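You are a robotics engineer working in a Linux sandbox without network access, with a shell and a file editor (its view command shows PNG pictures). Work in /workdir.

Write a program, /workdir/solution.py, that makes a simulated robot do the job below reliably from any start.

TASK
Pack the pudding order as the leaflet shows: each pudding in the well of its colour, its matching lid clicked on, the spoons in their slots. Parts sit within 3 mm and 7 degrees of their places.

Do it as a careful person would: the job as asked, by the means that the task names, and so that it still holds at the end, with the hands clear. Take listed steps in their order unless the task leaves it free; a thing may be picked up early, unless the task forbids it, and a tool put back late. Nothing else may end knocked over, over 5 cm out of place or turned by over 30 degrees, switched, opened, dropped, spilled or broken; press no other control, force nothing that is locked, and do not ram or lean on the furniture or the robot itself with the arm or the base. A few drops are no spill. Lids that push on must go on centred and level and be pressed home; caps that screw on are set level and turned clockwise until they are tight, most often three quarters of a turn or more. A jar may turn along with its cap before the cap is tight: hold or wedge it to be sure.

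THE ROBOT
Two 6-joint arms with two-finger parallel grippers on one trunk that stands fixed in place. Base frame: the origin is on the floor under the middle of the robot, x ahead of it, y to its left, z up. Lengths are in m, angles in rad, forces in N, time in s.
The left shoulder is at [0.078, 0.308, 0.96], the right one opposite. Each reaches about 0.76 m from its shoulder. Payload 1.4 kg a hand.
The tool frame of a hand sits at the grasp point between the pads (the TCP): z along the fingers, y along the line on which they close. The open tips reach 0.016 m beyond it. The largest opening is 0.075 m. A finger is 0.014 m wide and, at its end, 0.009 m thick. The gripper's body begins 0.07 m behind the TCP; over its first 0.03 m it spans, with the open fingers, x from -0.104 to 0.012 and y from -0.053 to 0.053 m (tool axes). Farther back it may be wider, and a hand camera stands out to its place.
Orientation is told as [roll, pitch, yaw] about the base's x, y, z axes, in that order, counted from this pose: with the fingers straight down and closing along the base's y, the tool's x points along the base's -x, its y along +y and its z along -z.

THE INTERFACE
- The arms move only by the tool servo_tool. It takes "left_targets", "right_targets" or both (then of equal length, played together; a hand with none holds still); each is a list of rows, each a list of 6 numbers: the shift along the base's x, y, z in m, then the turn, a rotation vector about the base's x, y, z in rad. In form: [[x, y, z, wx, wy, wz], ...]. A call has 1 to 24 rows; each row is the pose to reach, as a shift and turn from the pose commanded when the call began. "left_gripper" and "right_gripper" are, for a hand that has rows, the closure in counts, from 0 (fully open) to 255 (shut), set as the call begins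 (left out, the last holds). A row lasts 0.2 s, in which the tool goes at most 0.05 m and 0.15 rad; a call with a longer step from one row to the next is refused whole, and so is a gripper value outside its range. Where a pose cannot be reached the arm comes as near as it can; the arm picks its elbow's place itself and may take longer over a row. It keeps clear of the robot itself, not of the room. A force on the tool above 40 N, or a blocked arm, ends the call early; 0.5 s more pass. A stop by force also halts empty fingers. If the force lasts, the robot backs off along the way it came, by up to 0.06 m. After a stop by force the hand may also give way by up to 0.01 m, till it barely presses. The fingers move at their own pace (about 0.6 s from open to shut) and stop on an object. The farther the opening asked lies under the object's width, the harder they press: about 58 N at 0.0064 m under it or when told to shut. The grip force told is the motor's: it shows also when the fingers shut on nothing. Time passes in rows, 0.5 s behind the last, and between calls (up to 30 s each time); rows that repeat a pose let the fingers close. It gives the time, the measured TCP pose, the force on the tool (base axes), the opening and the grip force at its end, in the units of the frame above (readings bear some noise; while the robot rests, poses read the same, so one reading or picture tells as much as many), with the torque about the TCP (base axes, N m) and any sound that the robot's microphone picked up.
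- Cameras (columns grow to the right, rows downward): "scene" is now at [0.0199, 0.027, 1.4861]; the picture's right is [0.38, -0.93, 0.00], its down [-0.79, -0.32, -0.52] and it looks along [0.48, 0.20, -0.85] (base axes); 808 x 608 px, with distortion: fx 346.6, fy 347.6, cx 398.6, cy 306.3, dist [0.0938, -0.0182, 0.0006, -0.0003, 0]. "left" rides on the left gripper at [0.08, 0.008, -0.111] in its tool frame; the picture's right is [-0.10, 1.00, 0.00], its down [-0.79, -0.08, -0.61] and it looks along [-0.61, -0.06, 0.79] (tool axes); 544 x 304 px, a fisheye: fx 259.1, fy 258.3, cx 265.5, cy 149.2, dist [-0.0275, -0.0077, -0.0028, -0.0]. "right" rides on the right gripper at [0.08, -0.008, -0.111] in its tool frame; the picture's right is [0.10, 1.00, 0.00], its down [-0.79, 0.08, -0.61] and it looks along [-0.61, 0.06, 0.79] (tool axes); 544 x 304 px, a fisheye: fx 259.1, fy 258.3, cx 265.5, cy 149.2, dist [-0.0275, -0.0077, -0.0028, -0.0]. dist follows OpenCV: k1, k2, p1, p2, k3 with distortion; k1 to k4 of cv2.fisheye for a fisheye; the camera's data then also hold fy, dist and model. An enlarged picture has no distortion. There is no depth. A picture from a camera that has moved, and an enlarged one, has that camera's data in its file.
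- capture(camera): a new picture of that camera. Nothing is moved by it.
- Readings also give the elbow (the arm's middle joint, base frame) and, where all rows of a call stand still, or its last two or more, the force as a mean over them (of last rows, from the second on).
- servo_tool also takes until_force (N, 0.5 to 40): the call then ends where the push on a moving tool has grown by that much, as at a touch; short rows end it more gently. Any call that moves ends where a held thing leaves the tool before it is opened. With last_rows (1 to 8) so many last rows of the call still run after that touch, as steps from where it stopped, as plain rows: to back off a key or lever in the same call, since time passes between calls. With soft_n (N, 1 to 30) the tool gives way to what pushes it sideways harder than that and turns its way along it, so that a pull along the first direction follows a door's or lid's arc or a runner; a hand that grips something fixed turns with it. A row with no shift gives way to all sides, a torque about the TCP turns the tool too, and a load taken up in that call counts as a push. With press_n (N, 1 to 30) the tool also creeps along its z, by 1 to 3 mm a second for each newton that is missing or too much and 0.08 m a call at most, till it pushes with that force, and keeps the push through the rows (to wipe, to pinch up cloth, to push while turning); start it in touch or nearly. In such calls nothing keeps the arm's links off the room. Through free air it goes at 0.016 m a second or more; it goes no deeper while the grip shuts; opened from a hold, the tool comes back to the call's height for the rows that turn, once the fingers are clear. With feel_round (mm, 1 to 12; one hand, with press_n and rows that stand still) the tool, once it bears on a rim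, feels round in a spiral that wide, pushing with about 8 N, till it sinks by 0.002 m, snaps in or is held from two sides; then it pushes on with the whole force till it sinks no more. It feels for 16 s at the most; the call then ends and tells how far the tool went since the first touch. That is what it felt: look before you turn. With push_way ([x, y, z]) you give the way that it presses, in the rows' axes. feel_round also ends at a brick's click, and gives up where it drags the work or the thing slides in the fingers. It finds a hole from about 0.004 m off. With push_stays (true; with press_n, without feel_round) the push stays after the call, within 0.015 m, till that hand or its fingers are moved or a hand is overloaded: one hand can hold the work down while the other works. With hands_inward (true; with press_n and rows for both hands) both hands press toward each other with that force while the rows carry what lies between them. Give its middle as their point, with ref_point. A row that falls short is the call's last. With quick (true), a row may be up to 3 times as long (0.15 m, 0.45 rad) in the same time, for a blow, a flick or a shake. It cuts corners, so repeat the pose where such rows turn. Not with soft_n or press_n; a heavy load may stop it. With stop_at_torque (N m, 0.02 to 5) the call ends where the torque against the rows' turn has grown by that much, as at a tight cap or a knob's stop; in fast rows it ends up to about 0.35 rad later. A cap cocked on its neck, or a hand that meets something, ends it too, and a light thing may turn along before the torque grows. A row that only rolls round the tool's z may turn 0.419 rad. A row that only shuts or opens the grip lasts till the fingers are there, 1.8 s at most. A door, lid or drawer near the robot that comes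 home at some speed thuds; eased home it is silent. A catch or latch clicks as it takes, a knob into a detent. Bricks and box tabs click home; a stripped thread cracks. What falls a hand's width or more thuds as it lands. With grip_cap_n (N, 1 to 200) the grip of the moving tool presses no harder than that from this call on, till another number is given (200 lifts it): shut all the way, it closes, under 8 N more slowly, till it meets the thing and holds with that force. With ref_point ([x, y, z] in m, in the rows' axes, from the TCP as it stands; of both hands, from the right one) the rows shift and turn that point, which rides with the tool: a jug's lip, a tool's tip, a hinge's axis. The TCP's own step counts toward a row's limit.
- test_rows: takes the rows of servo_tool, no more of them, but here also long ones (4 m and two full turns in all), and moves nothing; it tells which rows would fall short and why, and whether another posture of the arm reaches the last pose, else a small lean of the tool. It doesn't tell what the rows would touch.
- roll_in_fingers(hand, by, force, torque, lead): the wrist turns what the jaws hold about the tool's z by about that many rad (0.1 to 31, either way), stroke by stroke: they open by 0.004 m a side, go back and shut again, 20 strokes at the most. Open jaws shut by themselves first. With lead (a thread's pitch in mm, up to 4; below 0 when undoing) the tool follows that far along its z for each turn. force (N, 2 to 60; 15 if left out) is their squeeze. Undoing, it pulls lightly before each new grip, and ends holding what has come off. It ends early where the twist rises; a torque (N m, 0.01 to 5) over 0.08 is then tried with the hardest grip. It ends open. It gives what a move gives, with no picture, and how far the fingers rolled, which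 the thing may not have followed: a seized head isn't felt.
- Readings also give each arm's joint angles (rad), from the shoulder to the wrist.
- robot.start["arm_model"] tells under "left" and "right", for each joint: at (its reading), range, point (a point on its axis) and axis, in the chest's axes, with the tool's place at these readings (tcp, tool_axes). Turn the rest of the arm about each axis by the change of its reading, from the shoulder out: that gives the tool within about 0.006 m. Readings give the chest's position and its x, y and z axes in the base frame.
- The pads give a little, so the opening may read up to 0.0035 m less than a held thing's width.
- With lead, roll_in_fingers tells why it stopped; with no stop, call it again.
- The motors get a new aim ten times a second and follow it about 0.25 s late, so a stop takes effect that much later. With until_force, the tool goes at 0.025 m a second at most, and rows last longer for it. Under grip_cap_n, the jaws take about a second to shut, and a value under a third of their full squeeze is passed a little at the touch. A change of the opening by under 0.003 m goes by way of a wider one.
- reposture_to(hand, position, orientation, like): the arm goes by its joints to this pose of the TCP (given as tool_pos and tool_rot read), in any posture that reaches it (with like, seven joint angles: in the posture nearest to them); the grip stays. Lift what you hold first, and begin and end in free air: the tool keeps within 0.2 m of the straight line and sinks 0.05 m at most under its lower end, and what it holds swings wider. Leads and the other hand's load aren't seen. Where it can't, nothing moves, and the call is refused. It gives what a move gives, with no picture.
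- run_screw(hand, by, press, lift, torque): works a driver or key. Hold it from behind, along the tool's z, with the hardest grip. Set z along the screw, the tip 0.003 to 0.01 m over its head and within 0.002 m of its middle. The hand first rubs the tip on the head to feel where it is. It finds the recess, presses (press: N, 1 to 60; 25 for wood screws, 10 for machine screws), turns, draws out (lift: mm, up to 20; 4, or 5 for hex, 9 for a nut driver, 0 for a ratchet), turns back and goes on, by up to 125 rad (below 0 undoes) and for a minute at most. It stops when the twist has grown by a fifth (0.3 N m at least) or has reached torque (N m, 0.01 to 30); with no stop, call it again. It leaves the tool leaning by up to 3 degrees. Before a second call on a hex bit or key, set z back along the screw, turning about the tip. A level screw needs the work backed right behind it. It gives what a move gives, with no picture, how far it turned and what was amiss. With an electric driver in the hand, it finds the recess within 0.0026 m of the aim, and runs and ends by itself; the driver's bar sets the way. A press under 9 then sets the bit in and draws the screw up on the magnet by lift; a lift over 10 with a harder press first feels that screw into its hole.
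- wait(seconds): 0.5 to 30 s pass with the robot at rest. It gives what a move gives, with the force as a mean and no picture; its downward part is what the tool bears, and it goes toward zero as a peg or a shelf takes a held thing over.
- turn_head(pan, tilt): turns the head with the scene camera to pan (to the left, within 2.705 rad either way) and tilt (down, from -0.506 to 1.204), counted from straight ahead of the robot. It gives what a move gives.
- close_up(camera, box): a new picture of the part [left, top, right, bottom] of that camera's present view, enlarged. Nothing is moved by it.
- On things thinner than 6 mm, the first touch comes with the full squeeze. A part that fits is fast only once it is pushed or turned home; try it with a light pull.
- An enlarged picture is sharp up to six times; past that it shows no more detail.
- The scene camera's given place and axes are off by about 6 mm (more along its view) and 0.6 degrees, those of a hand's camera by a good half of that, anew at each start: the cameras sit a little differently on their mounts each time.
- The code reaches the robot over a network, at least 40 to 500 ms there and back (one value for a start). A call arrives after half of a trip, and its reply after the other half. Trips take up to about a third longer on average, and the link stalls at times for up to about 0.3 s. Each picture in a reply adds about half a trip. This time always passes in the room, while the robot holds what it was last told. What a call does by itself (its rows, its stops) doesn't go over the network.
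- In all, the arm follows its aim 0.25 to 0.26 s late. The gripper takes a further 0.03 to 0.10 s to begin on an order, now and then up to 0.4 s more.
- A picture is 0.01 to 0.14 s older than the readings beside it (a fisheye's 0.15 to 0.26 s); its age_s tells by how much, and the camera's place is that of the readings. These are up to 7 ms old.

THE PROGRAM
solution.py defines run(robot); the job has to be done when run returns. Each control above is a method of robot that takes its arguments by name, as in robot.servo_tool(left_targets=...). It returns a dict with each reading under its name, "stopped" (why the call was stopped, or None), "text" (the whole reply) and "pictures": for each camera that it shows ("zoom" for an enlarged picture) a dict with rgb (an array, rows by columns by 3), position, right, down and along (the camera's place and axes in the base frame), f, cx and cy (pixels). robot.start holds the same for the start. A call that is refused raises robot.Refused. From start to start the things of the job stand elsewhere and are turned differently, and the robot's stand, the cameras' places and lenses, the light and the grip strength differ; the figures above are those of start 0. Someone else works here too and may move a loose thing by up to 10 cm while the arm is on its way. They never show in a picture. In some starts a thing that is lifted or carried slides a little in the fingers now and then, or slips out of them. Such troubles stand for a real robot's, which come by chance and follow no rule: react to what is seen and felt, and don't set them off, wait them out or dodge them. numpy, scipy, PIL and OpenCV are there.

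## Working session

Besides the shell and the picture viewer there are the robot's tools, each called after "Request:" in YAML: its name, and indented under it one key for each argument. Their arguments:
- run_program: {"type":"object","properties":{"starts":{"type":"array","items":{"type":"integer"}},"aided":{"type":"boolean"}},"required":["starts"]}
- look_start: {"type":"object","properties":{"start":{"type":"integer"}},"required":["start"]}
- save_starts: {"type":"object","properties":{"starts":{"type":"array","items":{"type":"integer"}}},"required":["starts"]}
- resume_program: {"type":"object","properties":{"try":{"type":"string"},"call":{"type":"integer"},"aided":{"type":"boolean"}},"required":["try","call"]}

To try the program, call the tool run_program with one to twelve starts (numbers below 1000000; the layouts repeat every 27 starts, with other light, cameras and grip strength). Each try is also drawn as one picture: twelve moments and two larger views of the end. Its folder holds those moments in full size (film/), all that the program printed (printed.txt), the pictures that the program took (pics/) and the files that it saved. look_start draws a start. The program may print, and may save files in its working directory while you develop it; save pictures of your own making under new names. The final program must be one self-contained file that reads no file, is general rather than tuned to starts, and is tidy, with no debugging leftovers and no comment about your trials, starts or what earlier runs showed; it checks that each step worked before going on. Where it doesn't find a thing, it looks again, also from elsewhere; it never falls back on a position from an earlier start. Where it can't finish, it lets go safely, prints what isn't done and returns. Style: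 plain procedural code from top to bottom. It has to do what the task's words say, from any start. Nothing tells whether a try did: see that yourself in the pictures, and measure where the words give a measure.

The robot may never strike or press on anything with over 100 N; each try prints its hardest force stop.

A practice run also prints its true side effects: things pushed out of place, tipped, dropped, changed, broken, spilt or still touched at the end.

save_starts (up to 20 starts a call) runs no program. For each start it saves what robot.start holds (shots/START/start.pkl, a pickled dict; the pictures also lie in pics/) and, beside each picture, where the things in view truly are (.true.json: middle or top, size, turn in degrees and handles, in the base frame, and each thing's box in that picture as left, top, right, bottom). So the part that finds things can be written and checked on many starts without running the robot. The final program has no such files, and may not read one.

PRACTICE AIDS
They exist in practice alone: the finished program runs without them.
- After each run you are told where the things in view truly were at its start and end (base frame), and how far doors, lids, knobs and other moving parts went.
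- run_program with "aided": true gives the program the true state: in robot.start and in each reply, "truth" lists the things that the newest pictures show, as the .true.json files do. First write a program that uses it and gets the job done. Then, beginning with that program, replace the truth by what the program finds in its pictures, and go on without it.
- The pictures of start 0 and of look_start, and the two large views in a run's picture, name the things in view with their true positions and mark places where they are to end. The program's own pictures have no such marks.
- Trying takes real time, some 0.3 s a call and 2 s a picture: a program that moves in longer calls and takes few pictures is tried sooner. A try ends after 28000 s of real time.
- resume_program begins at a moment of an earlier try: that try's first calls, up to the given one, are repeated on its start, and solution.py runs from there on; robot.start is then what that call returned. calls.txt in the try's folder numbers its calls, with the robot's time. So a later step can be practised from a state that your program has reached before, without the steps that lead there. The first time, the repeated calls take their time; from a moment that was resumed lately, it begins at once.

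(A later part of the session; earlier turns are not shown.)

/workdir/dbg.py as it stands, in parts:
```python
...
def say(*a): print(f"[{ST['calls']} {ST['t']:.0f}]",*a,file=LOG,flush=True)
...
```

Request:
run_program:
  starts: [39,41,30,45]

```text
start 39: the program ran to its end; ended at 685 s after 281 calls; force stops 0; side effects: none; picture: runs/015_start39/film.png
truly, at the start (base frame, m): matcha pudding middle [0.553, 0.28, 0.778], turned 136.0 degrees; mango pudding middle [0.658, -0.041, 0.778], turned 36.0 degrees; berry pudding middle [0.764, 0.29, 0.778], turned -155.0 degrees; cocoa pudding middle [0.581, -0.107, 0.778], turned -2.0 degrees; birch spoon middle [0.785, 0.135, 0.795], turned -135.0 degrees; birch spoon middle [0.742, 0.092, 0.795], turned -135.0 degrees; birch spoon middle [0.488, -0.162, 0.795], turned -135.0 degrees; birch spoon middle [0.446, -0.205, 0.795], turned -135.0 degrees; green pudding lid middle [0.504, -0.215, 0.755], turned -44.0 degrees; yellow pudding lid middle [0.357, -0.163, 0.755], turned -40.0 degrees; pink pudding lid middle [0.424, -0.05, 0.755], turned -31.0 degrees; brown pudding lid middle [0.272, -0.088, 0.755], turned -135.0 degrees; pulp carrier middle [0.523, 0.057, 0.764], turned -135.0 degrees; pudding board middle [0.562, 0.018, 0.758], turned -135.0 degrees
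truly, at the end (base frame, m): matcha pudding middle [0.576, 0.072, 0.782], turned 114.0 degrees; mango pudding middle [0.511, 0.007, 0.782], turned -13.0 degrees; berry pudding middle [0.514, 0.134, 0.782], turned 171.0 degrees; cocoa pudding middle [0.449, 0.069, 0.782], turned 6.0 degrees; birch spoon middle [0.544, -0.047, 0.799], turned -138.0 degrees; birch spoon middle [0.631, 0.037, 0.799], turned -134.0 degrees; birch spoon middle [0.602, 0.01, 0.799], turned -135.0 degrees; birch spoon middle [0.573, -0.019, 0.799], turned -135.0 degrees; green pudding lid middle [0.576, 0.072, 0.812], turned 26.0 degrees; yellow pudding lid middle [0.511, 0.007, 0.812], turned -17.0 degrees; pink pudding lid middle [0.514, 0.134, 0.812], turned 53.0 degrees; brown pudding lid middle [0.449, 0.069, 0.812], turned -106.0 degrees
The order is packed.

start 41: the program ran to its end; ended at 644 s after 269 calls; force stops 0; side effects: none; picture: runs/015_start41/film.png
truly, at the start (base frame, m): matcha pudding middle [0.478, 0.123, 0.778], turned -78.0 degrees; mango pudding middle [0.71, -0.103, 0.778], turned -108.0 degrees; berry pudding middle [0.783, 0.062, 0.778], turned -107.0 degrees; cocoa pudding middle [0.617, 0.204, 0.778], turned 133.0 degrees; birch spoon middle [0.714, -0.007, 0.795], turned -135.0 degrees; birch spoon middle [0.672, -0.049, 0.795], turned -135.0 degrees; birch spoon middle [0.417, -0.304, 0.795], turned -135.0 degrees; birch spoon middle [0.375, -0.346, 0.795], turned -135.0 degrees; green pudding lid middle [0.286, -0.355, 0.755], turned 176.0 degrees; yellow pudding lid middle [0.53, 0.03, 0.755], turned -127.0 degrees; pink pudding lid middle [0.543, -0.279, 0.755], turned -39.0 degrees; brown pudding lid middle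 [0.202, -0.23, 0.755], turned -135.0 degrees; pulp carrier middle [0.453, -0.085, 0.764], turned -135.0 degrees; pudding board middle [0.491, -0.124, 0.758], turned -135.0 degrees
truly, at the end (base frame, m): matcha pudding middle [0.505, -0.069, 0.782], turned -95.0 degrees; mango pudding middle [0.441, -0.135, 0.782], turned -117.0 degrees; berry pudding middle [0.783, 0.062, 0.778], turned -107.0 degrees; cocoa pudding middle [0.378, -0.073, 0.782], turned 93.0 degrees; birch spoon middle [0.474, -0.189, 0.799], turned -135.0 degrees; birch spoon middle [0.558, -0.103, 0.799], turned -135.0 degrees; birch spoon middle [0.53, -0.131, 0.799], turned -135.0 degrees; birch spoon middle [0.502, -0.159, 0.799], turned -135.0 degrees; green pudding lid middle [0.505, -0.069, 0.812], turned 174.0 degrees; yellow pudding lid middle [0.441, -0.135, 0.812], turned -169.0 degrees; pink pudding lid middle [0.543, -0.279, 0.755], turned -39.0 degrees; brown pudding lid middle [0.378, -0.073, 0.812], turned -154.0 degrees
cup berry - the fingers do not get to it
cup berry - it is out of reach
cup berry - it is out of reach
cup berry - it is out of reach
cup berry - it is out of reach
lid cocoa - the fingers did not close on it
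Not packed: cup berry, lid berry

start 30: the program ran to its end; ended at 918 s after 402 calls; force stops 0; side effects: none; picture: runs/015_start30/film.png
truly, at the start (base frame, m): matcha pudding middle [0.534, 0.173, 0.778], turned -135.0 degrees; mango pudding middle [0.776, 0.122, 0.778], turned -46.0 degrees; berry pudding middle [0.587, 0.287, 0.778], turned -77.0 degrees; cocoa pudding middle [0.639, 0.147, 0.778], turned 117.0 degrees; birch spoon middle [0.714, 0.064, 0.795], turned -135.0 degrees; birch spoon middle [0.672, 0.021, 0.795], turned -135.0 degrees; birch spoon middle [0.417, -0.233, 0.795], turned -135.0 degrees; birch spoon middle [0.375, -0.276, 0.795], turned -135.0 degrees; green pudding lid middle [0.332, -0.172, 0.755], turned -73.0 degrees; yellow pudding lid middle [0.533, -0.21, 0.755], turned 67.0 degrees; pink pudding lid middle [0.371, -0.365, 0.755], turned -147.0 degrees; brown pudding lid middle [0.297, -0.318, 0.755], turned -33.0 degrees; pulp carrier middle [0.453, -0.014, 0.764], turned -135.0 degrees; pudding board middle [0.491, -0.053, 0.758], turned -135.0 degrees
truly, at the end (base frame, m): matcha pudding middle [0.505, 0.001, 0.782], turned -169.0 degrees; mango pudding middle [0.44, -0.065, 0.782], turned -61.0 degrees; berry pudding middle [0.442, 0.063, 0.782], turned -108.0 degrees; cocoa pudding middle [0.378, -0.002, 0.782], turned 88.0 degrees; birch spoon middle [0.427, -0.093, 0.771], turned -61.0 degrees; birch spoon middle [0.558, -0.033, 0.799], turned -134.0 degrees; birch spoon middle [0.531, -0.061, 0.799], turned -134.0 degrees; birch spoon middle [0.473, -0.116, 0.799], turned -135.0 degrees; green pudding lid middle [0.505, 0.001, 0.812], turned -48.0 degrees; yellow pudding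 lid middle [0.44, -0.065, 0.812], turned 134.0 degrees; pink pudding lid middle [0.442, 0.063, 0.812], turned -60.0 degrees; brown pudding lid middle [0.378, -0.002, 0.812], turned 46.0 degrees
spoon 1 - the right arm was stopped: stopped in row 2 (right hand): the arm was blocked; the commanded pose is now the measured one
spoon 0 - the left arm was stopped: stopped in row 4 (left hand): the held thing left the tool; the commanded pose is now the measured one
spoon 0 - it is not where it was seen
spoon 0 - it is not where it was seen
spoon 0 - it is not where it was seen
spoon 0 - it is not where it was seen
Not packed: spoon 0

start 45: the program ran to its end; ended at 879 s after 408 calls; force stops 0; side effects: none; picture: runs/015_start45/film.png
truly, at the start (base frame, m): matcha pudding middle [0.498, 0.161, 0.778], turned 96.0 degrees; mango pudding middle [0.653, -0.078, 0.778], turned 168.0 degrees; berry pudding middle [0.755, 0.191, 0.778], turned -41.0 degrees; cocoa pudding middle [0.622, 0.227, 0.778], turned -152.0 degrees; birch spoon middle [0.714, 0.064, 0.795], turned -135.0 degrees; birch spoon middle [0.672, 0.021, 0.795], turned -135.0 degrees; birch spoon middle [0.417, -0.233, 0.795], turned -135.0 degrees; birch spoon middle [0.375, -0.276, 0.795], turned -135.0 degrees; green pudding lid middle [0.358, -0.129, 0.755], turned -102.0 degrees; yellow pudding lid middle [0.265, -0.095, 0.755], turned -135.0 degrees; pink pudding lid middle [0.548, -0.179, 0.755], turned 107.0 degrees; brown pudding lid middle [0.294, -0.351, 0.755], turned 94.0 degrees; pulp carrier middle [0.453, -0.014, 0.764], turned -135.0 degrees; pudding board middle [0.491, -0.053, 0.758], turned -135.0 degrees
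truly, at the end (base frame, m): matcha pudding middle [0.505, 0.002, 0.782], turned 80.0 degrees; mango pudding middle [0.44, -0.063, 0.782], turned 166.0 degrees; berry pudding middle [0.441, 0.063, 0.782], turned -64.0 degrees; cocoa pudding middle [0.378, -0.002, 0.782], turned 176.0 degrees; birch spoon middle [0.536, 0.02, 0.755], turned -151.0 degrees; birch spoon middle [0.558, -0.032, 0.799], turned -135.0 degrees; birch spoon middle [0.475, -0.119, 0.799], turned -135.0 degrees; birch spoon middle [0.501, -0.087, 0.799], turned -135.0 degrees; green pudding lid middle [0.505, 0.002, 0.812], turned -126.0 degrees; yellow pudding lid middle [0.44, -0.063, 0.812], turned -116.0 degrees; pink pudding lid middle [0.441, 0.063, 0.812], turned 167.0 degrees; brown pudding lid middle [0.378, -0.002, 0.812], turned -180.0 degrees
spoon 0 - the left arm was stopped: stopped in row 4 (left hand): the held thing left the tool; the commanded pose is now the measured one
cup cocoa - the left arm was stopped: stopped in row 7 (left hand): the held thing left the tool; the commanded pose is now the measured one
Not packed: spoon 0
```

```bash
cd /workdir; cat lg.sh seg.sh; for r in 39 41 30 45; do tail -1 runs/015_start$r/say.txt; done; grep -n "RAISE\|PICK\|PUT\|FORGET\|HANDS" runs/015_start30/say.txt | cut -c1-200 | head -70
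```

```text
#!/bin/bash
# lg.sh run pattern  : compact log
grep -vE "^\[[0-9 ]*\] +(servo|homed)" runs/$1*/say.txt | sed 's/np.float64//g; s/, /,/g'
#!/bin/bash
# seg.sh rundir-prefix pattern n [width]
awk -v p="$2" '$0~p{f=1} f' runs/$1*/say.txt | sed 's/, /,/g; s/np.float64//g' | cut -c1-${4:-260} | head -$3
[281 684] END real 1304 cpu 200
[269 643] END real 1274 cpu 252
[402 917] END real 1715 cpu 334
[408 878] END real 1674 cpu 269
16:[6 7] PICK spoon:1 r 58 0.003 spin 44.1 cost 0.1 stand:1 [671.1, 12.1, 748.0] real 95
49:[41 94] RAISE the right arm was stopped: stopped in row 2 (right hand): the arm was blocked; the commanded pose is now the measured one
56:[47 103] PICK spoon:1 r 65 0.003 spin 43.4 cost 0.1 stand:1 [670.2, 12.0, 749.2] real 266
67:[57 147] PUT spoon:1 r 65 0.003 spin 44.2 cost 0.1 slot:0
85:[75 174] PICK spoon:2 r 30 0.003 spin 44.0 cost 0.1 stand:2 [412.4, -239.4, 748.2] real 394
94:[83 206] PUT spoon:2 r 30 0.003 spin 44.7 cost 0.0 slot:1
109:[98 230] PICK spoon:0 l 78 0.022 spin -23.2 cost 1.5 stand:0 [714.0, 53.8, 748.5] real 503
122:[111 276] PUT spoon:0 l 78 0.022 spin -22.3 cost 2.3 slot:3
133:[121 292] RAISE the left arm was stopped: stopped in row 4 (left hand): the held thing left the tool; the commanded pose is now the measured one
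136:[124 294] FORGET spoon:0
143:[129 306] HANDSEARCH [('spoon', 0)]
154:[139 330] PICK spoon:0 r 10 0.003 spin 44.7 cost 0.0 slot:3 [470.1, -124.7, 751.2] real 664
157:[142 336] FORGET spoon:0
158:[142 336] RAISE it is not where it was seen
165:[147 349] HANDSEARCH [('spoon', 0)]
176:[157 373] PICK spoon:0 r 20 0.003 spin 44.7 cost 0.0 slot:3 [470.4, -124.7, 751.5] real 738
179:[160 378] FORGET spoon:0
180:[160 378] RAISE it is not where it was seen
187:[165 390] HANDSEARCH [('spoon', 0)]
198:[175 412] PICK spoon:0 r 30 0.003 spin 44.9 cost 0.0 slot:3 [470.5, -124.5, 752.7] real 808
201:[178 418] FORGET spoon:0
202:[178 418] RAISE it is not where it was seen
209:[183 432] HANDSEARCH [('spoon', 0)]
220:[193 456] PICK spoon:0 r 40 0.003 spin 45.0 cost 0.1 slot:3 [470.6, -124.4, 752.8] real 885
223:[196 462] FORGET spoon:0
224:[196 462] RAISE it is not where it was seen
231:[201 477] PICK spoon:3 r 10 0.003 spin 44.0 cost 0.1 stand:3 [370.0, -281.7, 748.4] real 934
241:[210 504] PUT spoon:3 r 10 0.003 spin 44.9 cost 0.0 slot:3
258:[225 528] PICK cup:matcha l 22 0.053 spin -15.6 cost 0.0 None [534.6, 167.2, 748.0] real 1034
266:[231 549] PUT cup:matcha l 22 0.053 spin -49.6 cost 0.0 well:matcha
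283:[244 570] PICK cup:mango l 69 0.053 spin 15.4 cost 5.1 None [778.6, 112.6, 747.8] real 1122
301:[258 609] PUT cup:mango l 69 0.053 spin 0.5 cost 0.5 well:mango
323:[279 653] PICK cup:cocoa l 32 0.053 spin -15.5 cost 0.0 None [640.3, 139.3, 747.9] real 1256
333:[287 677] PUT cup:cocoa l 32 0.053 spin -44.4 cost 0.0 well:cocoa
351:[301 701] PICK cup:berry l 22 0.053 spin -2.2 cost 0.0 None [588.6, 280.0, 748.1] real 1341
359:[307 723] PUT cup:berry l 22 0.053 spin -32.7 cost 0.0 well:berry
375:[319 743] PICK lid:matcha l 18 0.06 spin -60.7 cost 0.0 None [328.6, -178.4, 747.9] real 1420
384:[326 764] PUT lid:matcha l 18 0.06 spin -34.5 cost 0.0 cup:matcha
400:[338 785] PICK lid:mango r 10 0.06 spin 9.8 cost 0.0 None [529.1, -218.5, 747.7] real 1499
410:[346 806] PUT lid:mango r 10 0.06 spin 76.5 cost 0.1 cup:mango
429:[361 831] PICK lid:cocoa r 10 0.06 spin -6.0 cost 0.0 None [291.7, -324.3, 747.9] real 1577
437:[367 850] PUT lid:cocoa r 10 0.06 spin 73.0 cost 0.0 cup:cocoa
455:[381 873] PICK lid:berry r 25 0.06 spin -13.4 cost 0.0 None [365.8, -373.0, 747.9] real 1645
463:[387 892] PUT lid:berry r 25 0.06 spin 73.3 cost 0.1 cup:berry
```

```bash
cd /workdir && sed -n '1,55p' runs/015_start30/say.txt | sed 's/, /,/g; s/np.float64//g' | cut -c1-230
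```

```text
[1 3]   servo l 13 cmd [-157.4,37.1,25.1] [2.7,-4.3,74.8] miss [1.4,1.3,0.7] [0.2,-0.3,-0.4] F [-0.4,-0.1,0.5] w 74.7 0.0   
[2 7]   servo r 13 cmd [-190.3,-350.2,23.1] [-3.0,-4.4,-75.1] miss [-1.6,1.1,-1.6] [-0.0,0.4,-0.1] F [0.6,1.3,-0.9] w 75.1 0.1   
[6 7]   seek cup:matcha scene 8 [(0.93,10),(0.86,5),(0.86,4),(0.44,3)] True
[6 7]   seek cup:mango scene 9 [(0.91,19),(0.44,17),(0.4,11),(0.37,18)] True
[6 7]   seek cup:cocoa scene 14 [(0.91,29),(0.87,28),(0.86,27),(0.86,21)] True
[6 7]   seek cup:berry scene 6 [(0.91,39),(0.45,34),(0.42,38),(0.33,36)] True
[6 7]   seek lid:matcha scene 2 [(0.94,41),(0.85,40)] True
[6 7]   seek lid:mango scene 4 [(0.89,45),(0.82,42),(0.31,44),(0.28,43)] True
[6 7]   seek lid:cocoa scene 1 [(0.94,46)] True
[6 7]   seek lid:berry scene 1 [(0.93,47)] True
[6 7]   seek spoon:0 scene 5 [(1.0,52),(0.27,51),(0.24,50),(0.24,49)] True
[6 7]   seek spoon:1 scene 5 [(1.0,57),(0.27,56),(0.24,55),(0.24,54)] True
[6 7]   seek spoon:2 scene 5 [(0.99,62),(0.27,61),(0.24,60),(0.24,59)] True
[6 7]   seek spoon:3 scene 5 [(0.99,67),(0.27,66),(0.24,65),(0.24,64)] True
[6 7] SURVEY fit2 fits 68 carrier 0.91 [-0.5,0.5]  unconfirmed [] new {'spoon:0': ([714.2,54.0],'stand:0'),'spoon:1': ([671.1,12.1],'stand:1'),'spoon:2': ([412.4,-239.2],'stand:2'),'spoon:3': ([369.3,-281.1],'stand:3'),'cup:matcha
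[6 7] PICK spoon:1 r 58 0.003 spin 44.1 cost 0.1 stand:1 [671.1,12.1,748.0] real 95
[7 48]   servo r 21 cmd [538.1,477.4,-71.0] [-18.4,-59.0,105.8] miss [2.8,-2.8,3.3] [-0.2,-0.6,-0.2] F [-7.6,-2.8,-1.1] w 75.1 0.1 {'right_gripper': 0}  
[8 49]   servo r 2 cmd [19.5,17.3,-2.6] [1.3,-1.4,4.2] miss [1.7,2.8,3.6] [-0.0,-0.4,0.1] F [1.7,1.1,-0.2] w 75.1 0.1   
[9 49] MOUNT fit68 right True [-2.4,-1.5,-1.7] r/fi('r=0.97 r/fi('r=1.00
[11 49] LOOK fit69 r spoon:1 ok hand [-10.3,-3.8,13.0] [-0.7,-5.2,-0.5] bias [-10.3,-3.8,13.0] [-0.7,-5.2,-0.5]  target [-0.1,-0.1,0.3] [-0.1,-0.0,-0.4] fix [0.97,0.88] r/cuman=0.87 r/cucoc=0.93 r/sp0=0.98 r/sp1=0.88 s/cuman=0.97 
[12 56]   servo r 3 cmd [4.2,3.5,-58.6] [0.3,5.9,0.1] miss [-9.0,-2.0,-16.4] [-1.2,2.1,0.4] F [-3.5,-1.3,-0.1] w 24.8 0.0 {'right_gripper': 170}  
[16 56] LOOK fit73 r spoon:1 ok hand [-8.9,-2.7,-3.0] [-0.2,-0.1,0.3] bias [-18.5,-6.2,9.6] [-1.0,-5.3,-0.0]  target [-0.2,0.0,-0.3] [0.0,-0.1,-0.2] fix [0.97,0.87] r/cuman=0.95 r/cucoc=0.94 r/sp1=0.97 s/cuman=0.97 s/cucoc=0.91 s/
[17 65]   servo r 2 cmd [7.4,-0.4,22.5] [1.3,-1.9,-0.9] miss [2.0,1.5,19.0] [0.8,-1.8,0.1] F [-0.8,-1.0,1.7] w 24.8 0.1   
[19 65] LOOK fit74 r spoon:1 ok hand [-0.8,0.1,5.0] [0.2,-0.5,0.1] bias [-19.4,-6.2,14.8] [-0.8,-5.8,-0.2]  target [-0.0,-0.0,0.6] [-0.0,-0.1,-0.2] fix [0.96,0.88] r/cuman=0.92 r/cucoc=0.94 r/sp0=0.97 r/sp1=0.91 s/cuman=0.94 s/cuc
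[20 69]   servo r 2 cmd [-3.8,-2.6,-23.5] [-1.1,2.2,-0.3] miss [-1.3,-1.3,0.2] [0.1,0.4,0.1] F [-3.6,-2.1,0.4] w 24.8 0.1   
[22 69] LOOK fit77 r spoon:1 ok hand [-0.4,0.3,-1.2] [0.0,0.5,-0.2] bias [-19.6,-5.8,13.5] [-0.9,-5.3,-0.3]  target [-0.1,0.1,0.6] [0.1,0.1,-0.1] fix [0.78,0.88] r/cuman=0.53 r/cucoc=0.49 r/sp0=0.88 r/sp1=0.87 s/cuman=0.95 s/cucoc
[23 75]   servo r 3 cmd [1.9,1.2,-12.7] [-0.3,-0.3,0.1] miss [1.8,2.6,5.2] [0.5,-1.1,0.1] F [-1.2,-0.3,1.5] w 24.8 0.0   
[24 76]   servo r 2 cmd [3.2,0.3,-4.2] [-0.3,0.7,-0.1] miss [-1.5,-1.9,8.8] [0.5,-1.1,0.0] F [-2.6,-0.8,1.1] w 24.8 0.1   {'right hand out of reach,approached as far as the arm can': 'row 1 (row 1: the arm is stretched; short by 0
[25 77]   servo r 2 cmd [1.8,1.6,-7.9] [-0.4,0.9,-0.0] miss [-12.0,-6.5,-28.8] [-1.4,3.4,-0.1] F [1.1,0.4,-1.6] w 24.8 0.1   {'right hand out of reach,approached as far as the arm can': 'row 1 (row 1: the arm is stretched; short b
[26 78]   servo r 2 cmd [4.0,2.2,8.9] [0.3,-0.7,0.0] miss [-2.4,0.3,-8.0] [-0.1,-0.1,-0.0] F [-0.1,0.4,0.0] w 24.8 0.1   {'right hand out of reach,approached as far as the arm can': 'row 1 (row 1: the arm is stretched; short by 0.
[27 79]   servo r 2 cmd [3.7,1.5,9.2] [0.3,-0.5,0.0] miss [6.6,0.3,37.8] [1.7,-3.8,-0.1] F [-1.1,0.0,1.8] w 24.8 0.0   
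[28 80]   servo r 2 cmd [0.3,1.2,-9.9] [-0.3,0.8,0.1] miss [-5.2,-2.4,-0.1] [-0.4,0.8,-0.0] F [-2.0,-0.1,1.4] w 24.8 0.0   {'right hand out of reach,approached as far as the arm can': 'row 1 (row 1: the arm is stretched; short by 
[28 80]  homed [5.5,3.8,-11.0] in 5
[29 81]   servo r 2 cmd [2.4,1.6,-9.6] [-0.1,0.2,0.0] miss [-10.8,-5.5,-25.9] [-1.4,3.5,-0.0] F [-1.1,-1.3,-0.6] w 24.8 0.0   {'right hand out of reach,approached as far as the arm can': 'row 1 (row 1: the arm is stretched; short 
[30 82]   servo r 2 cmd [6.5,3.7,6.6] [0.5,-1.1,0.0] miss [0.2,-0.9,11.1] [0.5,-1.2,-0.1] F [-1.3,-0.2,1.2] w 24.8 0.0   {'right hand out of reach,approached as far as the arm can': 'row 1 (row 1: the arm is stretched; short by 0.
[31 83]   servo r 2 cmd [5.6,3.9,-3.3] [0.2,-0.4,0.1] miss [-3.5,-2.4,8.7] [0.1,-0.5,-0.1] F [-0.7,0.0,-0.6] w 24.8 0.0   {'right hand out of reach,approached as far as the arm can': 'row 1 (row 1: the arm is stretched; short by 0
[32 84]   servo r 2 cmd [4.0,2.7,-7.7] [-0.0,0.1,0.1] miss [-4.1,-2.6,3.8] [0.0,0.0,-0.1] F [-1.1,-0.1,0.4] w 24.8 0.2   {'right hand out of reach,approached as far as the arm can': 'row 1 (row 1: the arm is stretched; short by 0.
[33 85]   servo r 2 cmd [4.1,2.6,-4.6] [-0.0,0.0,0.1] miss [-3.6,-3.7,3.4] [0.0,-0.0,-0.1] F [-1.5,0.3,2.4] w 24.8 0.1   {'right hand out of reach,approached as far as the arm can': 'row 1 (row 1: the arm is stretched; short by 0.
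[33 85]  homed [4.6,4.3,-4.5] in 5
[34 86]   servo r 2 cmd [2.6,2.4,-9.3] [-0.0,0.0,0.1] miss [-2.7,0.6,-3.0] [-0.0,0.0,0.1] F [0.0,0.0,0.6] w 24.8 0.0   
[35 87]   servo r 2 cmd [3.6,1.0,-3.4] [-0.0,-0.0,0.0] miss [-3.6,-1.0,3.5] [0.0,0.0,-0.0] F [-0.8,-0.1,0.3] w 24.8 0.1   {'right hand out of reach,approached as far as the arm can': 'row 1 (row 1: the arm is stretched; short by 0
[36 88]   servo r 2 cmd [3.6,1.0,-3.4] [-0.0,-0.0,0.0] miss [-2.7,-1.0,3.8] [0.1,-0.2,-0.0] F [-0.4,-0.4,0.4] w 24.8 0.0   {'right hand out of reach,approached as far as the arm can': 'row 1 (row 1: the arm is stretched; short by 
[37 89]   servo r 2 cmd [2.9,1.0,-3.8] [-0.0,0.1,0.0] miss [-0.6,-0.0,5.1] [0.4,-0.8,-0.1] F [-0.4,-0.5,0.9] w 24.8 0.1   
[38 90]   servo r 2 cmd [1.1,0.2,-4.8] [-0.2,0.5,0.1] miss [-1.0,-0.4,4.8] [0.2,-0.5,-0.1] F [0.0,-0.7,-0.4] w 24.8 0.1   {'right hand out of reach,approached as far as the arm can': 'row 1 (row 1: the arm is stretched; short by 0
[38 90]  homed [1.3,0.5,-6.0] in 5
[39 91]   servo r 2 cmd [0.7,0.3,-10.0] [-0.2,0.4,0.0] miss [-5.6,-1.8,-14.3] [-0.5,1.1,0.0] F [5.4,2.4,-0.8] w 24.8 0.1   
[40 92]   servo r 2 cmd [4.6,1.5,5.1] [0.2,-0.4,0.0] miss [-9.5,-3.7,-24.1] [-0.9,2.3,0.0] F [4.2,1.6,-1.4] w 24.8 0.0   {'right hand out of reach,approached as far as the arm can': 'row 1 (row 1: the arm is stretched; short by 0.
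[41 94]   servo r 2 cmd [3.8,1.4,9.2] [0.3,-0.7,0.0] miss [23.6,9.9,90.8] [4.3,-10.4,-0.1] F [-0.6,-0.3,2.1] w 24.8 0.1  stopped in row 2 (right hand): the arm was blocked; the commanded pose is now the measured one {'stops so far
[41 94] RAISE the right arm was stopped: stopped in row 2 (right hand): the arm was blocked; the commanded pose is now the measured one
[42 95]   servo r 1 cmd [0.0,0.0,0.0] [0.0,0.0,0.0] miss [-11.4,-4.8,-53.2] [-2.2,5.5,0.2] F [2.8,0.6,-2.2] w 14.8 0.0 {'grip_cap_n': 200,'right_gripper': 204}  {'stops so far': 1}
[43 97]   servo r 5 cmd [-5.5,-2.8,50.0] [0.0,0.0,-0.0] miss [11.7,5.0,49.6] [2.7,-6.6,-0.1] F [0.6,-0.4,1.8] w 14.8 0.1   {'right hand out of reach,approached as far as the arm can': 'row 5 (row 5: the arm is stretched; short by 
[43 97]  SEAT spoon:1 stand:1 [-0.2,-0.0,1.2] 0.2 False
[44 102]   servo r 21 cmd [-547.1,-480.3,41.1] [20.9,69.5,-102.7] miss [-8.9,-1.0,-35.1] [2.5,4.1,1.1] F [-0.4,3.0,-0.9] w 14.8 0.1   {'stops so far': 1}
[45 103]   servo r 3 cmd [-11.2,-16.6,36.6] [-1.8,0.1,-3.1] miss [2.3,-0.9,1.3] [0.3,-0.2,-0.1] F [0.3,2.3,-1.8] w 14.8 0.1   {'stops so far': 1}
[47 103] SURVEY fit78 fits 1 carrier 0.91 [-0.1,0.0] s/cumat=0.89 s/cuman=0.92 s/cucoc=0.87 s/cuber=0.92 s/limat=0.87 s/liman=0.85 s/licoc=0.94 s/liber=0.94 s/sp0=1.00 s/sp1=0.94 s/sp2=0.99 s/sp3=0.97 unconfirmed [] new {}
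```

```bash
cd /workdir && sed -n '109,158p' runs/015_start30/say.txt | sed 's/, /,/g; s/np.float64//g' | cut -c1-290
```

```text
[98 230] PICK spoon:0 l 78 0.022 spin -23.2 cost 1.5 stand:0 [714.0,53.8,748.5] real 503
[99 255]   servo l 21 cmd [560.8,-416.1,-84.2] [36.6,-72.9,-82.2] miss [-2.0,-0.9,1.8] [-0.1,0.1,-0.0] F [-3.6,1.9,0.3] w 74.7 0.0 {'left_gripper': 0}  {'stops so far': 1}
[100 256]   servo l 1 cmd [7.2,-5.3,-1.1] [-0.4,-0.9,-1.2] miss [0.5,0.4,-2.0] [-0.0,-0.1,0.4] F [-4.5,1.0,1.1] w 74.7 0.1   {'stops so far': 1}
[101 256] MOUNT fit87 left True [0.9,0.8,2.7] l/fi('l=0.97 l/fi('l=1.00
[103 256] LOOK fit88 l spoon:0 ok hand [4.0,-8.6,-17.6] [1.2,3.2,0.7] bias [4.0,-8.6,-17.6] [1.2,3.2,0.7]  target [0.4,0.1,0.1] [0.1,0.8,-0.2] fix [0.79,0.94] l/cuman=0.87 l/cucoc=1.00 l/sp0=0.87 s/cuman=0.13 s/cucoc=0.51 s/sp1=0.94
[104 264]   servo l 9 cmd [-1.2,9.2,-22.4] [-1.0,-2.6,-1.1] miss [0.9,-0.8,1.6] [-0.1,-0.1,-0.1] F [-1.2,-0.4,1.7] w 44.1 0.0 {'left_gripper': 105}  {'stops so far': 1}
[106 264] LOOK fit89 l spoon:0 ok hand [0.6,0.0,-0.9] [-0.8,-0.4,0.1] bias [4.5,-8.6,-18.5] [0.3,2.8,0.7]  target [-0.0,-0.2,0.1] [-0.3,0.0,0.0] fix [0.85,0.88] l/cuman=0.94 l/cucoc=0.65 l/sp0=0.99 s/cuman=0.15 s/cucoc=0.48 s/sp1=0.96
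[107 268]   servo l 7 cmd [23.9,-9.4,-34.0] [0.5,0.4,0.3] miss [0.4,0.7,0.9] [-0.3,-0.4,-0.2] F [-4.3,1.2,0.8] w 44.1 0.1   {'stops so far': 1}
[108 270]   servo l 2 cmd [0.6,-1.0,-1.9] [0.2,0.2,0.1] miss [-0.3,1.0,0.2] [0.0,-0.1,0.3] F [-1.2,1.5,-0.1] w 44.1 0.1   {'stops so far': 1}
[108 270]  homed [0.4,-1.2,-0.7] in 1
[109 272]   servo l 1 cmd [0.0,0.0,0.0] [0.0,0.0,0.0] miss [-0.3,-0.4,-2.4] [0.2,0.4,-0.1] F [-4.5,2.9,3.0] w 19.3 14.9 {'grip_cap_n': 18,'left_gripper': 255}  {'stops so far': 1}
[110 274]   servo l 3 cmd [-0.2,0.1,20.1] [0.0,0.0,-0.0] miss [0.5,0.8,-4.7] [0.1,0.3,0.0] F [0.2,-0.4,-0.7] w 18.8 15.9   {'stops so far': 1}
[111 276]   servo l 4 cmd [-0.8,-0.7,37.1] [-0.1,-0.3,-0.0] miss [0.9,0.5,-1.5] [0.0,0.1,0.0] F [-0.5,0.6,-1.1] w 18.8 14.8   {'stops so far': 1}
[111 276] PUT spoon:0 l 78 0.022 spin -22.3 cost 2.3 slot:3
[112 280]   servo l 20 cmd [-245.6,-181.6,3.0] [-1.3,-0.5,1.2] miss [-1.9,-2.8,8.6] [-0.1,-0.7,-0.3] F [2.1,-3.2,-1.1] w 18.8 14.9   {'stops so far': 1}
[114 280] LOOK fit90 l slot:3 ok hand [-1.1,5.4,-0.5] [2.1,-0.8,-0.1] bias [3.4,-1.0,-17.1] [3.3,1.6,0.6]  target [0.0,0.0,0.0] [0.0,0.0,0.0] inhand [-1.7,-2.4,-0.9] [0.3,-0.1,-1.2] fix [0.95,0.42] l/liman=0.92 l/sp1=1.00 l/sp2=0.97 l/sp0=0.85 s/liman=0.83 s/sp1=0.94 s/sp2=0.86 s/sp0=0.09
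[115 285]   servo l 4 cmd [3.4,-2.7,-23.6] [-0.9,1.0,0.5] miss [-1.5,1.7,-2.2] [0.1,0.3,0.2] F [0.4,0.8,-2.3] w 18.8 15.6   {'stops so far': 1}
[116 286]   servo l 2 cmd [1.3,-1.4,-0.7] [-0.1,-0.2,-0.1] miss [-0.4,0.7,0.2] [0.2,-0.0,0.0] F [-1.3,0.9,2.1] w 18.8 15.1   {'stops so far': 1}
[117 287]   servo l 2 cmd [0.5,-0.9,-0.2] [-0.1,-0.1,-0.1] miss [0.6,-1.3,1.6] [-0.2,-0.1,-0.0] F [-0.4,0.5,1.9] w 18.8 15.0   {'stops so far': 1}
[118 288]   servo l 2 cmd [-0.4,1.0,-1.3] [0.1,0.0,0.0] miss [0.8,-0.7,1.1] [-0.1,-0.0,0.1] F [0.1,0.6,-0.1] w 18.8 15.1   {'stops so far': 1}
[119 289]   servo l 2 cmd [-0.7,0.8,-1.2] [0.1,0.0,-0.1] miss [1.2,-0.7,0.2] [-0.3,-0.2,0.0] F [-0.4,0.5,0.0] w 18.8 15.1   {'stops so far': 1}
[120 290]   servo l 2 cmd [-1.2,0.8,-0.4] [0.2,0.2,-0.0] miss [-0.1,0.6,-1.3] [0.1,0.1,0.0] F [0.1,-0.6,0.3] w 18.8 14.7   {'stops so far': 1}
[120 290]  homed [-0.1,-0.6,1.2] in 5
[121 292]   servo l 5 cmd [-0.1,-0.4,-25.0] [0.0,0.0,0.0] miss [-0.2,1.3,12.9] [0.4,0.2,0.1] F [1.8,-2.4,-2.0] w 4.5 0.1  stopped in row 4 (left hand): the held thing left the tool; the commanded pose is now the measured one {'stops so far': 1,'stopped in row 4 (left hand)': 'the held thin
[121 292] RAISE the left arm was stopped: stopped in row 4 (left hand): the held thing left the tool; the commanded pose is now the measured one
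[122 294]   wait 0.0 15.1 None
[124 294] LOOK fit93 l None ok hand [1.4,0.2,-0.9] [0.1,0.0,-0.0] bias [4.3,-0.3,-17.7] [3.3,1.7,0.6]  inhand [1.6,-1.5,-1.1] [0.1,0.4,-0.0] fix [0.86,0.5] l/liman=0.96 l/sp2=1.00 l/sp0=0.30 s/liman=0.86 s/sp1=0.95 s/sp2=0.92
[124 294] FORGET spoon:0
[125 299]   servo l 1 cmd [0.0,0.0,0.0] [0.0,0.0,0.0] miss [0.9,-0.4,1.5] [-0.3,-0.3,0.1] F [0.4,-1.0,-0.1] w 34.2 0.1 {'grip_cap_n': 200,'left_gripper': 139}  {'stops so far': 1}
[126 301]   servo l 5 cmd [-29.6,12.4,38.4] [-0.1,0.1,-0.0] miss [0.9,-0.9,0.6] [0.1,-0.2,-0.2] F [2.1,-0.7,-1.1] w 34.2 0.1   {'stops so far': 1}
[127 306]   servo l 21 cmd [-327.8,613.4,85.0] [-36.3,73.3,81.6] miss [-2.7,-0.0,0.6] [0.0,-0.1,0.4] F [0.2,-0.7,-0.8] w 34.2 0.2   {'stops so far': 1}
[129 306]   seek spoon:0 scene 10 [(0.34,97),(0.21,96),(0.17,101),(0.17,95)] False
[129 306]   seek spoon:0 scene 10 [(0.34,107),(0.21,106),(0.17,111),(0.17,105)] False
[129 306] SURVEY fit94 fits 21 carrier 0.9 [-0.1,0.1] s/cumat=0.91 s/cuman=0.90 s/cucoc=0.89 s/cuber=0.88 s/limat=0.88 s/liman=0.88 s/licoc=0.95 s/liber=0.92 s/sp1=0.98 s/sp2=0.95 s/sp3=0.97 unconfirmed ['spoon:0'] new {}
[129 306] HANDSEARCH [('spoon',0)]
[130 319]   servo r 21 cmd [122.8,355.5,-74.0] [5.1,18.4,120.1] miss [-1.1,-0.9,0.2] [0.3,-0.1,-0.3] F [1.9,2.5,0.6] w 74.7 0.1 {'right_gripper': 0}  {'stops so far': 1}
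[131 319] LOOK fit115 r None ok hand [2.4,5.3,-2.8] [0.5,-0.1,0.1] bias [-8.7,5.3,-2.3] [1.9,-3.8,3.1]  fix [0.2] r/limat=0.98
[132 319]   seek spoon:0 right 5 [(0.0,120),(0.0,119),(0.0,118),(0.0,117)] False
[133 322]   servo r 6 cmd [92.0,-94.5,2.2] [-0.4,0.2,-28.0] miss [-0.5,1.1,-0.3] [-0.3,-0.0,0.4] F [-4.3,-2.2,-1.4] w 74.7 0.0 {'right_gripper': 0}  {'stops so far': 1}
[134 322] LOOK fit121 r None ok hand [2.7,0.6,-1.7] [0.6,-0.9,-0.6] bias [-5.0,-1.0,-3.5] [0.6,-4.9,2.5]  fix [0.95] r/limat=0.86 r/licoc=0.95 r/liber=1.00 r/sp3=0.96
[135 322]   seek spoon:0 right 5 [(0.25,126),(0.0,125),(0.0,124),(0.0,123)] False
[136 325]   servo r 5 cmd [55.9,-93.1,-1.4] [1.3,-11.0,-18.9] miss [-0.4,2.0,-0.3] [0.1,0.1,0.2] F [-1.7,0.3,-0.5] w 74.7 0.1 {'right_gripper': 0}  {'stops so far': 1}
[137 325] LOOK fit127 r None ok hand [-1.1,-0.7,0.4] [-0.0,-0.1,0.0] bias [-6.3,-6.9,-0.1] [-1.4,-4.5,2.2]  fix [0.97] r/limat=1.00 r/liman=0.92 r/licoc=1.00 r/liber=0.94 r/sp3=0.90
[138 325]   seek spoon:0 right 5 [(0.81,129),(0.47,128),(0.37,132),(0.0,131)] True
[139 330]   servo r 13 cmd [-265.8,-167.4,70.0] [-2.8,-4.1,-73.8] miss [1.1,-0.7,-0.6] [-0.1,-0.2,-0.2] F [0.7,0.9,-1.3] w 74.7 0.1   {'stops so far': 1}
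[139 330] PICK spoon:0 r 10 0.003 spin 44.7 cost 0.0 slot:3 [470.1,-124.7,751.2] real 664
[140 336]   servo r 20 cmd [341.4,343.1,-108.6] [-1.0,-7.4,119.8] miss [0.3,-1.8,1.9] [-0.4,0.1,-0.3] F [-7.3,-3.9,-1.3] w 24.9 0.0 {'right_gripper': 170}  {'stops so far': 1}
[142 336] LOOK fit135 r spoon:0 ok hand [2.4,1.2,-0.8] [-0.1,-0.1,-0.5] bias [-5.5,-0.4,1.9] [0.0,-5.2,1.5]  target [0.1,0.3,0.8] [-0.5,0.0,-0.1] fix [0.93,0.89] r/sp0=0.53 s/liman=0.80 s/sp1=0.97 s/sp2=0.93 s/sp0=0.03
[142 336] FORGET spoon:0
[142 336] RAISE it is not where it was seen
```

```bash
cd /workdir && cat > lg.sh <<'E'
#!/bin/bash
# lg.sh run from to [width]
sed -n "$2,$3p" runs/$1*/say.txt | sed "s/, /,/g; s/np.float64//g; s/{'stops so far': [0-9]*}//; s/{'[a-z]* hand out of reach.*/OOR/; s/stopped in row.*/STOP/; s/'grip_cap_n'/cap/; s/'[a-z]*_gripper'/g/" | cut -c1-${4:-230}
E
grep -n "RAISE\|PICK\|PUT\|FORGET\|HANDS" runs/015_start45/say.txt | cut -c1-130 | head -24
```

```text
16:[6 7] PICK spoon:0 l 60 0.022 spin -36.4 cost 0.2 stand:0 [713.7, 61.0, 748.2] real 99
39:[26 74] PUT spoon:0 l 60 0.022 spin -36.4 cost 0.0 slot:0
43:[30 82] RAISE the left arm was stopped: stopped in row 4 (left hand): the held thing left the tool; the commanded pose is now t
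46:[33 84] FORGET spoon:0
53:[38 97] HANDSEARCH [('spoon', 0)]
84:[68 158] PICK spoon:1 r 58 0.003 spin 43.8 cost 0.2 stand:1 [671.5, 18.5, 748.3] real 362
98:[82 195] PUT spoon:1 r 58 0.003 spin 45.0 cost 0.1 slot:0
115:[97 219] HANDSEARCH [('spoon', 0)]
146:[127 277] PICK spoon:2 r 10 0.003 spin 45.1 cost 0.1 stand:2 [416.4, -236.5, 748.2] real 580
155:[135 300] PUT spoon:2 r 10 0.003 spin 45.4 cost 0.0 slot:3
174:[152 326] HANDSEARCH [('spoon', 0)]
205:[182 385] PICK spoon:3 r 10 0.003 spin 45.0 cost 0.1 stand:3 [374.6, -279.7, 748.4] real 775
214:[190 401] PUT spoon:3 r 10 0.003 spin 45.3 cost 0.0 slot:2
232:[206 428] HANDSEARCH [('spoon', 0)]
263:[236 488] PICK cup:matcha l 22 0.053 spin -18.0 cost 0.0 None [497.9, 157.5, 748.0] real 979
270:[241 501] PUT cup:matcha l 22 0.053 spin -34.2 cost 0.0 well:matcha
287:[254 522] PICK cup:mango r 42 0.053 spin 20.3 cost 0.0 None [653.6, -80.6, 748.1] real 1057
296:[261 547] PUT cup:mango r 42 0.053 spin 16.9 cost 0.1 well:mango
312:[273 568] PICK cup:cocoa l 32 0.053 spin -7.7 cost 0.0 None [621.8, 224.0, 747.9] real 1143
320:[279 591] PUT cup:cocoa l 32 0.053 spin -43.9 cost 0.0 well:cocoa
322:[280 593] RAISE the left arm was stopped: stopped in row 7 (left hand): the held thing left the tool; the commanded pose is no
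325:[282 595] FORGET cup:cocoa
333:[287 604] PICK cup:cocoa l 42 0.053 spin -7.4 cost 0.0 None [632.9, 225.1, 748.0] real 1194
343:[295 627] PUT cup:cocoa l 42 0.053 spin -43.9 cost 0.0 well:cocoa
```

```bash
cd /workdir && ./lg.sh 015_start45 16 46 250; echo; ./lg.sh 015_start45 312 334 250
```

```text
[6 7] PICK spoon:0 l 60 0.022 spin -36.4 cost 0.2 stand:0 [713.7,61.0,748.2] real 99
[7 48]   servo l 21 cmd [590.3,-415.9,-70.2] [21.9,-60.4,-100.1] miss [0.7,2.1,4.2] [0.4,-0.4,0.8] F [-9.1,2.2,-0.8] w 75.0 0.1 {g: 0}  
[8 49]   servo l 1 cmd [7.6,-5.3,-0.9] [-0.4,-0.6,-1.4] miss [0.9,1.3,0.6] [0.3,0.3,-0.0] F [0.9,-0.4,0.1] w 75.0 0.0   
[9 49] MOUNT fit61 left True [-0.4,0.6,0.4] l/fi('l=1.00 l/fi('l=1.00
[11 49] LOOK fit62 l spoon:0 ok hand [-6.1,-3.7,6.8] [1.7,-3.8,-0.9] bias [-6.1,-3.7,6.8] [1.7,-3.8,-0.9]  target [0.0,-0.0,-0.1] [-0.1,0.0,-0.6] fix [0.86,0.9] l/cuman=0.92 l/sp0=0.99 l/sp1=0.90 s/cuber=0.86 s/sp0=0.97 s/sp1=0.97
[12 56]   servo l 6 cmd [4.5,1.7,-51.2] [-1.6,4.0,-0.0] miss [-1.7,-1.7,-0.9] [0.4,0.1,-0.3] F [-2.9,0.7,-0.5] w 43.7 0.1 {g: 105}  
[14 56] LOOK fit63 l spoon:0 ok hand [-1.0,-1.6,-1.2] [0.2,0.1,-0.2] bias [-6.8,-5.4,5.4] [1.9,-3.6,-1.1]  target [-0.1,-0.0,0.0] [-0.0,0.0,-0.2] fix [0.71,0.89] l/cuman=0.86 l/sp0=0.99 l/sp1=0.94 s/cuber=0.48 s/sp0=0.96 s/sp1=0.97
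[15 59]   servo l 2 cmd [2.2,3.3,-8.4] [-0.6,-0.0,0.3] miss [1.3,-0.0,4.9] [-0.1,-0.6,0.0] F [1.9,-0.3,1.3] w 43.7 0.0   
[16 60]   servo l 2 cmd [-1.0,0.0,-3.9] [0.1,0.3,-0.0] miss [-0.2,0.2,-5.1] [-0.1,0.4,-0.1] F [-2.7,0.5,-0.7] w 43.7 0.0   
[17 61]   servo l 2 cmd [-0.1,-0.1,3.3] [0.1,-0.1,0.1] miss [-0.2,0.1,-3.0] [-0.1,0.1,0.1] F [0.4,0.5,0.1] w 43.7 0.0   
[17 61]  homed [0.2,-0.2,3.8] in 2
[18 63]   servo l 2 cmd [0.1,-0.1,-5.8] [0.1,-0.1,-0.0] miss [0.3,-0.2,5.1] [-0.1,0.0,-0.1] F [-0.5,0.0,0.4] w 43.7 0.1   
[19 64]   servo l 2 cmd [-0.2,0.1,-5.2] [0.1,-0.0,0.1] miss [0.2,0.0,0.6] [0.0,-0.2,0.3] F [5.1,-1.0,0.0] w 43.7 0.0   
[19 64]  homed [-0.3,0.0,-1.9] in 2
[20 65]   servo l 2 cmd [-0.2,0.0,-10.0] [0.0,0.1,-0.1] miss [-0.2,0.8,-0.0] [0.0,0.0,0.0] F [-2.7,-0.9,0.7] w 43.7 0.0   
[20 65]  homed [0.1,-0.8,-3.9] in 1
[21 66]   servo l 2 cmd [0.0,-0.5,-10.0] [-0.0,0.0,-0.1] miss [-0.3,0.5,-0.0] [0.0,0.1,0.1] F [-0.2,-0.4,1.5] w 43.7 0.0   
[22 67]   servo l 2 cmd [0.3,-0.6,-4.7] [-0.0,-0.1,-0.1] miss [-0.6,0.0,-1.8] [0.1,0.4,0.0] F [-1.9,0.4,1.0] w 43.7 0.0   
[22 67]  homed [0.6,-0.2,0.6] in 2
[23 70]   servo l 1 cmd [0.0,0.0,0.0] [0.0,0.0,0.0] miss [0.4,-0.2,-2.3] [-0.1,-0.4,-0.0] F [0.3,0.0,-0.1] w 21.0 15.6 {cap: 18,g: 255}  
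[24 71]   servo l 3 cmd [0.1,-0.0,20.0] [-0.0,-0.0,0.0] miss [-1.3,0.5,-10.9] [0.2,0.4,-0.0] F [1.9,-0.8,-1.0] w 21.0 16.1   
[25 73]   servo l 3 cmd [1.4,-0.5,20.0] [-0.2,-0.4,0.0] miss [0.4,1.6,0.1] [0.3,0.8,0.1] F [-8.5,2.0,0.1] w 21.0 16.0   
[26 74]   servo l 3 cmd [-0.3,-1.6,23.2] [-0.3,-0.8,-0.1] miss [0.9,-0.6,4.5] [-0.3,-0.5,0.1] F [6.4,-1.1,-1.2] w 21.0 15.7   
[26 74] PUT spoon:0 l 60 0.022 spin -36.4 cost 0.0 slot:0
[27 78]   servo l 17 cmd [-159.6,-96.7,-0.6] [0.7,0.9,0.9] miss [-0.3,-3.3,9.2] [-0.5,-0.9,-0.6] F [3.7,-1.0,0.2] w 21.0 15.9   
[29 78] LOOK fit64 l slot:0 ok hand [1.6,-1.2,2.6] [-0.1,0.1,-0.1] bias [-5.2,-6.1,7.9] [1.6,-3.5,-1.2]  target [0.0,0.0,0.0] [0.0,0.0,0.0] inhand [-2.3,-1.5,0.6] [0.5,-1.1,-0.6] fix [0.95,0.88] l/cuman=0.85 l/liber=0.90 l/sp1=0.86 l/sp0=0.90 s/cuman
[30 82]   servo l 4 cmd [-2.1,3.5,-26.5] [1.9,1.2,0.8] miss [0.1,-1.4,7.5] [-0.5,-0.1,0.1] F [0.6,1.0,-0.5] w 7.8 0.0  STOP
[30 82] RAISE the left arm was stopped: STOP
[31 84]   wait 0.0 75.0 None
[33 84] LOOK fit67 l None ok hand [-0.2,0.2,-0.8] [-0.1,-0.0,0.0] bias [-5.3,-6.1,7.0] [1.6,-3.5,-1.2]  inhand [-0.8,1.5,-2.1] [0.0,-1.1,-0.1] fix [0.81,0.72] l/cuman=0.86 l/liber=0.74 l/sp0=0.14 s/cuman=0.94 s/sp0=0.12
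[33 84] FORGET spoon:0

[273 568] PICK cup:cocoa l 32 0.053 spin -7.7 cost 0.0 None [621.8,224.0,747.9] real 1143
[274 583]   servo l 21 cmd [502.1,-255.2,-157.8] [16.1,-24.9,-80.9] miss [1.7,1.2,6.3] [0.1,-0.3,0.6] F [0.0,-0.5,0.8] w 74.7 0.1 {g: 0}  
[275 583] LOOK fit427 l cup:cocoa ok hand [-0.7,1.3,1.5] [-0.2,0.1,-0.0] bias [-2.9,-2.7,5.2] [1.9,-2.5,-2.1]  target [-0.1,-0.7,0.0] [-0.0,-0.0,-0.0] fix [0.9] l/cucoc=0.90 l/cuber=0.96
[276 587]   servo l 8 cmd [-1.2,-3.5,-50.5] [0.4,0.2,-0.5] miss [-0.6,-0.8,-0.7] [-0.2,0.3,-0.5] F [0.9,0.4,-0.4] w 74.7 0.1   
[276 587]  homed [0.5,0.8,-1.3] in 0
[277 588]   servo l 1 cmd [0.0,0.0,0.0] [0.0,0.0,0.0] miss [-0.4,0.4,-1.2] [0.1,-0.0,0.2] F [0.6,-0.1,1.3] w 52.4 53.7 {cap: 200,g: 255}  
[278 590]   servo l 3 cmd [0.1,-0.0,21.9] [0.0,-0.0,0.0] miss [-8.4,1.1,-19.2] [0.3,2.2,-0.1] F [-4.0,0.9,-2.3] w 52.4 53.3   
[279 591]   servo l 3 cmd [8.5,-1.2,20.4] [-0.3,-2.2,0.1] miss [1.1,-0.7,2.4] [-0.0,0.0,-0.1] F [-1.0,1.0,-2.6] w 52.4 54.1   
[279 591] PUT cup:cocoa l 32 0.053 spin -43.9 cost 0.0 well:cocoa
[280 593]   servo l 18 cmd [-246.8,-219.1,27.1] [-0.2,0.1,-36.3] miss [231.1,197.1,20.5] [-0.2,-2.1,32.9] F [-2.0,0.8,0.2] w 0.1 37.6  STOP
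[280 593] RAISE the left arm was stopped: STOP
[281 595]   wait 0.1 65.1 None
[282 595] LOOK fit430 l None ok hand [-1.8,-1.7,0.5] [-0.1,0.0,-0.1] bias [-4.6,-5.0,5.9] [1.7,-2.6,-2.1]  inhand [-4.4,1.8,-0.8] [0.1,-0.5,-0.1] fix [1.0] l/cucoc=0.21
[282 595] FORGET cup:cocoa
[283 598]   servo l 1 cmd [0.0,0.0,0.0] [0.0,0.0,0.0] miss [-0.0,0.2,0.7] [-0.1,-0.1,0.3] F [1.1,-0.7,0.1] w 64.6 0.0 {cap: 200,g: 34}  
[284 600]   servo l 5 cmd [0.2,-0.1,50.0] [-0.0,0.0,-0.0] miss [-0.9,1.1,-7.2] [0.2,0.7,0.1] F [-4.4,0.5,-1.9] w 64.6 0.0   
[285 604]   servo l 18 cmd [-487.6,280.5,82.1] [-16.8,27.3,84.0] miss [1.8,-1.3,3.7] [0.4,-0.3,0.3] F [0.1,1.5,1.6] w 64.6 0.1   
[287 604]   seek cup:cocoa scene 3 [(0.9,434),(0.4,433),(0.28,432)] True
[287 604]   seek spoon:0 scene 10 [(0.25,435),(0.23,440),(0.21,436),(0.18,439)] False
[287 604]   seek spoon:0 scene 10 [(0.25,445),(0.23,450),(0.21,446),(0.18,449)] False
[287 604] SURVEY fit431 fits 24 carrier 0.92 [0.1,0.1] s/cumat=0.95 s/cuman=0.97 s/cuber=0.94 s/limat=0.94 s/liman=0.94 s/licoc=0.88 s/liber=0.93 s/sp1=0.97 s/sp2=0.99 s/sp3=0.99 unconfirmed ['spoon:0'] new {'cup:cocoa': ([632.9,225.1],None)}
[287 604] PICK cup:cocoa l 42 0.053 spin -7.4 cost 0.0 None [632.9,225.1,748.0] real 1194
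[288 617]   servo l 21 cmd [514.8,-254.3,-153.3] [22.9,-34.0,-79.4] miss [0.5,3.6,5.8] [0.5,-0.3,0.3] F [1.2,0.6,1.8] w 74.6 0.0 {g: 0}  
```

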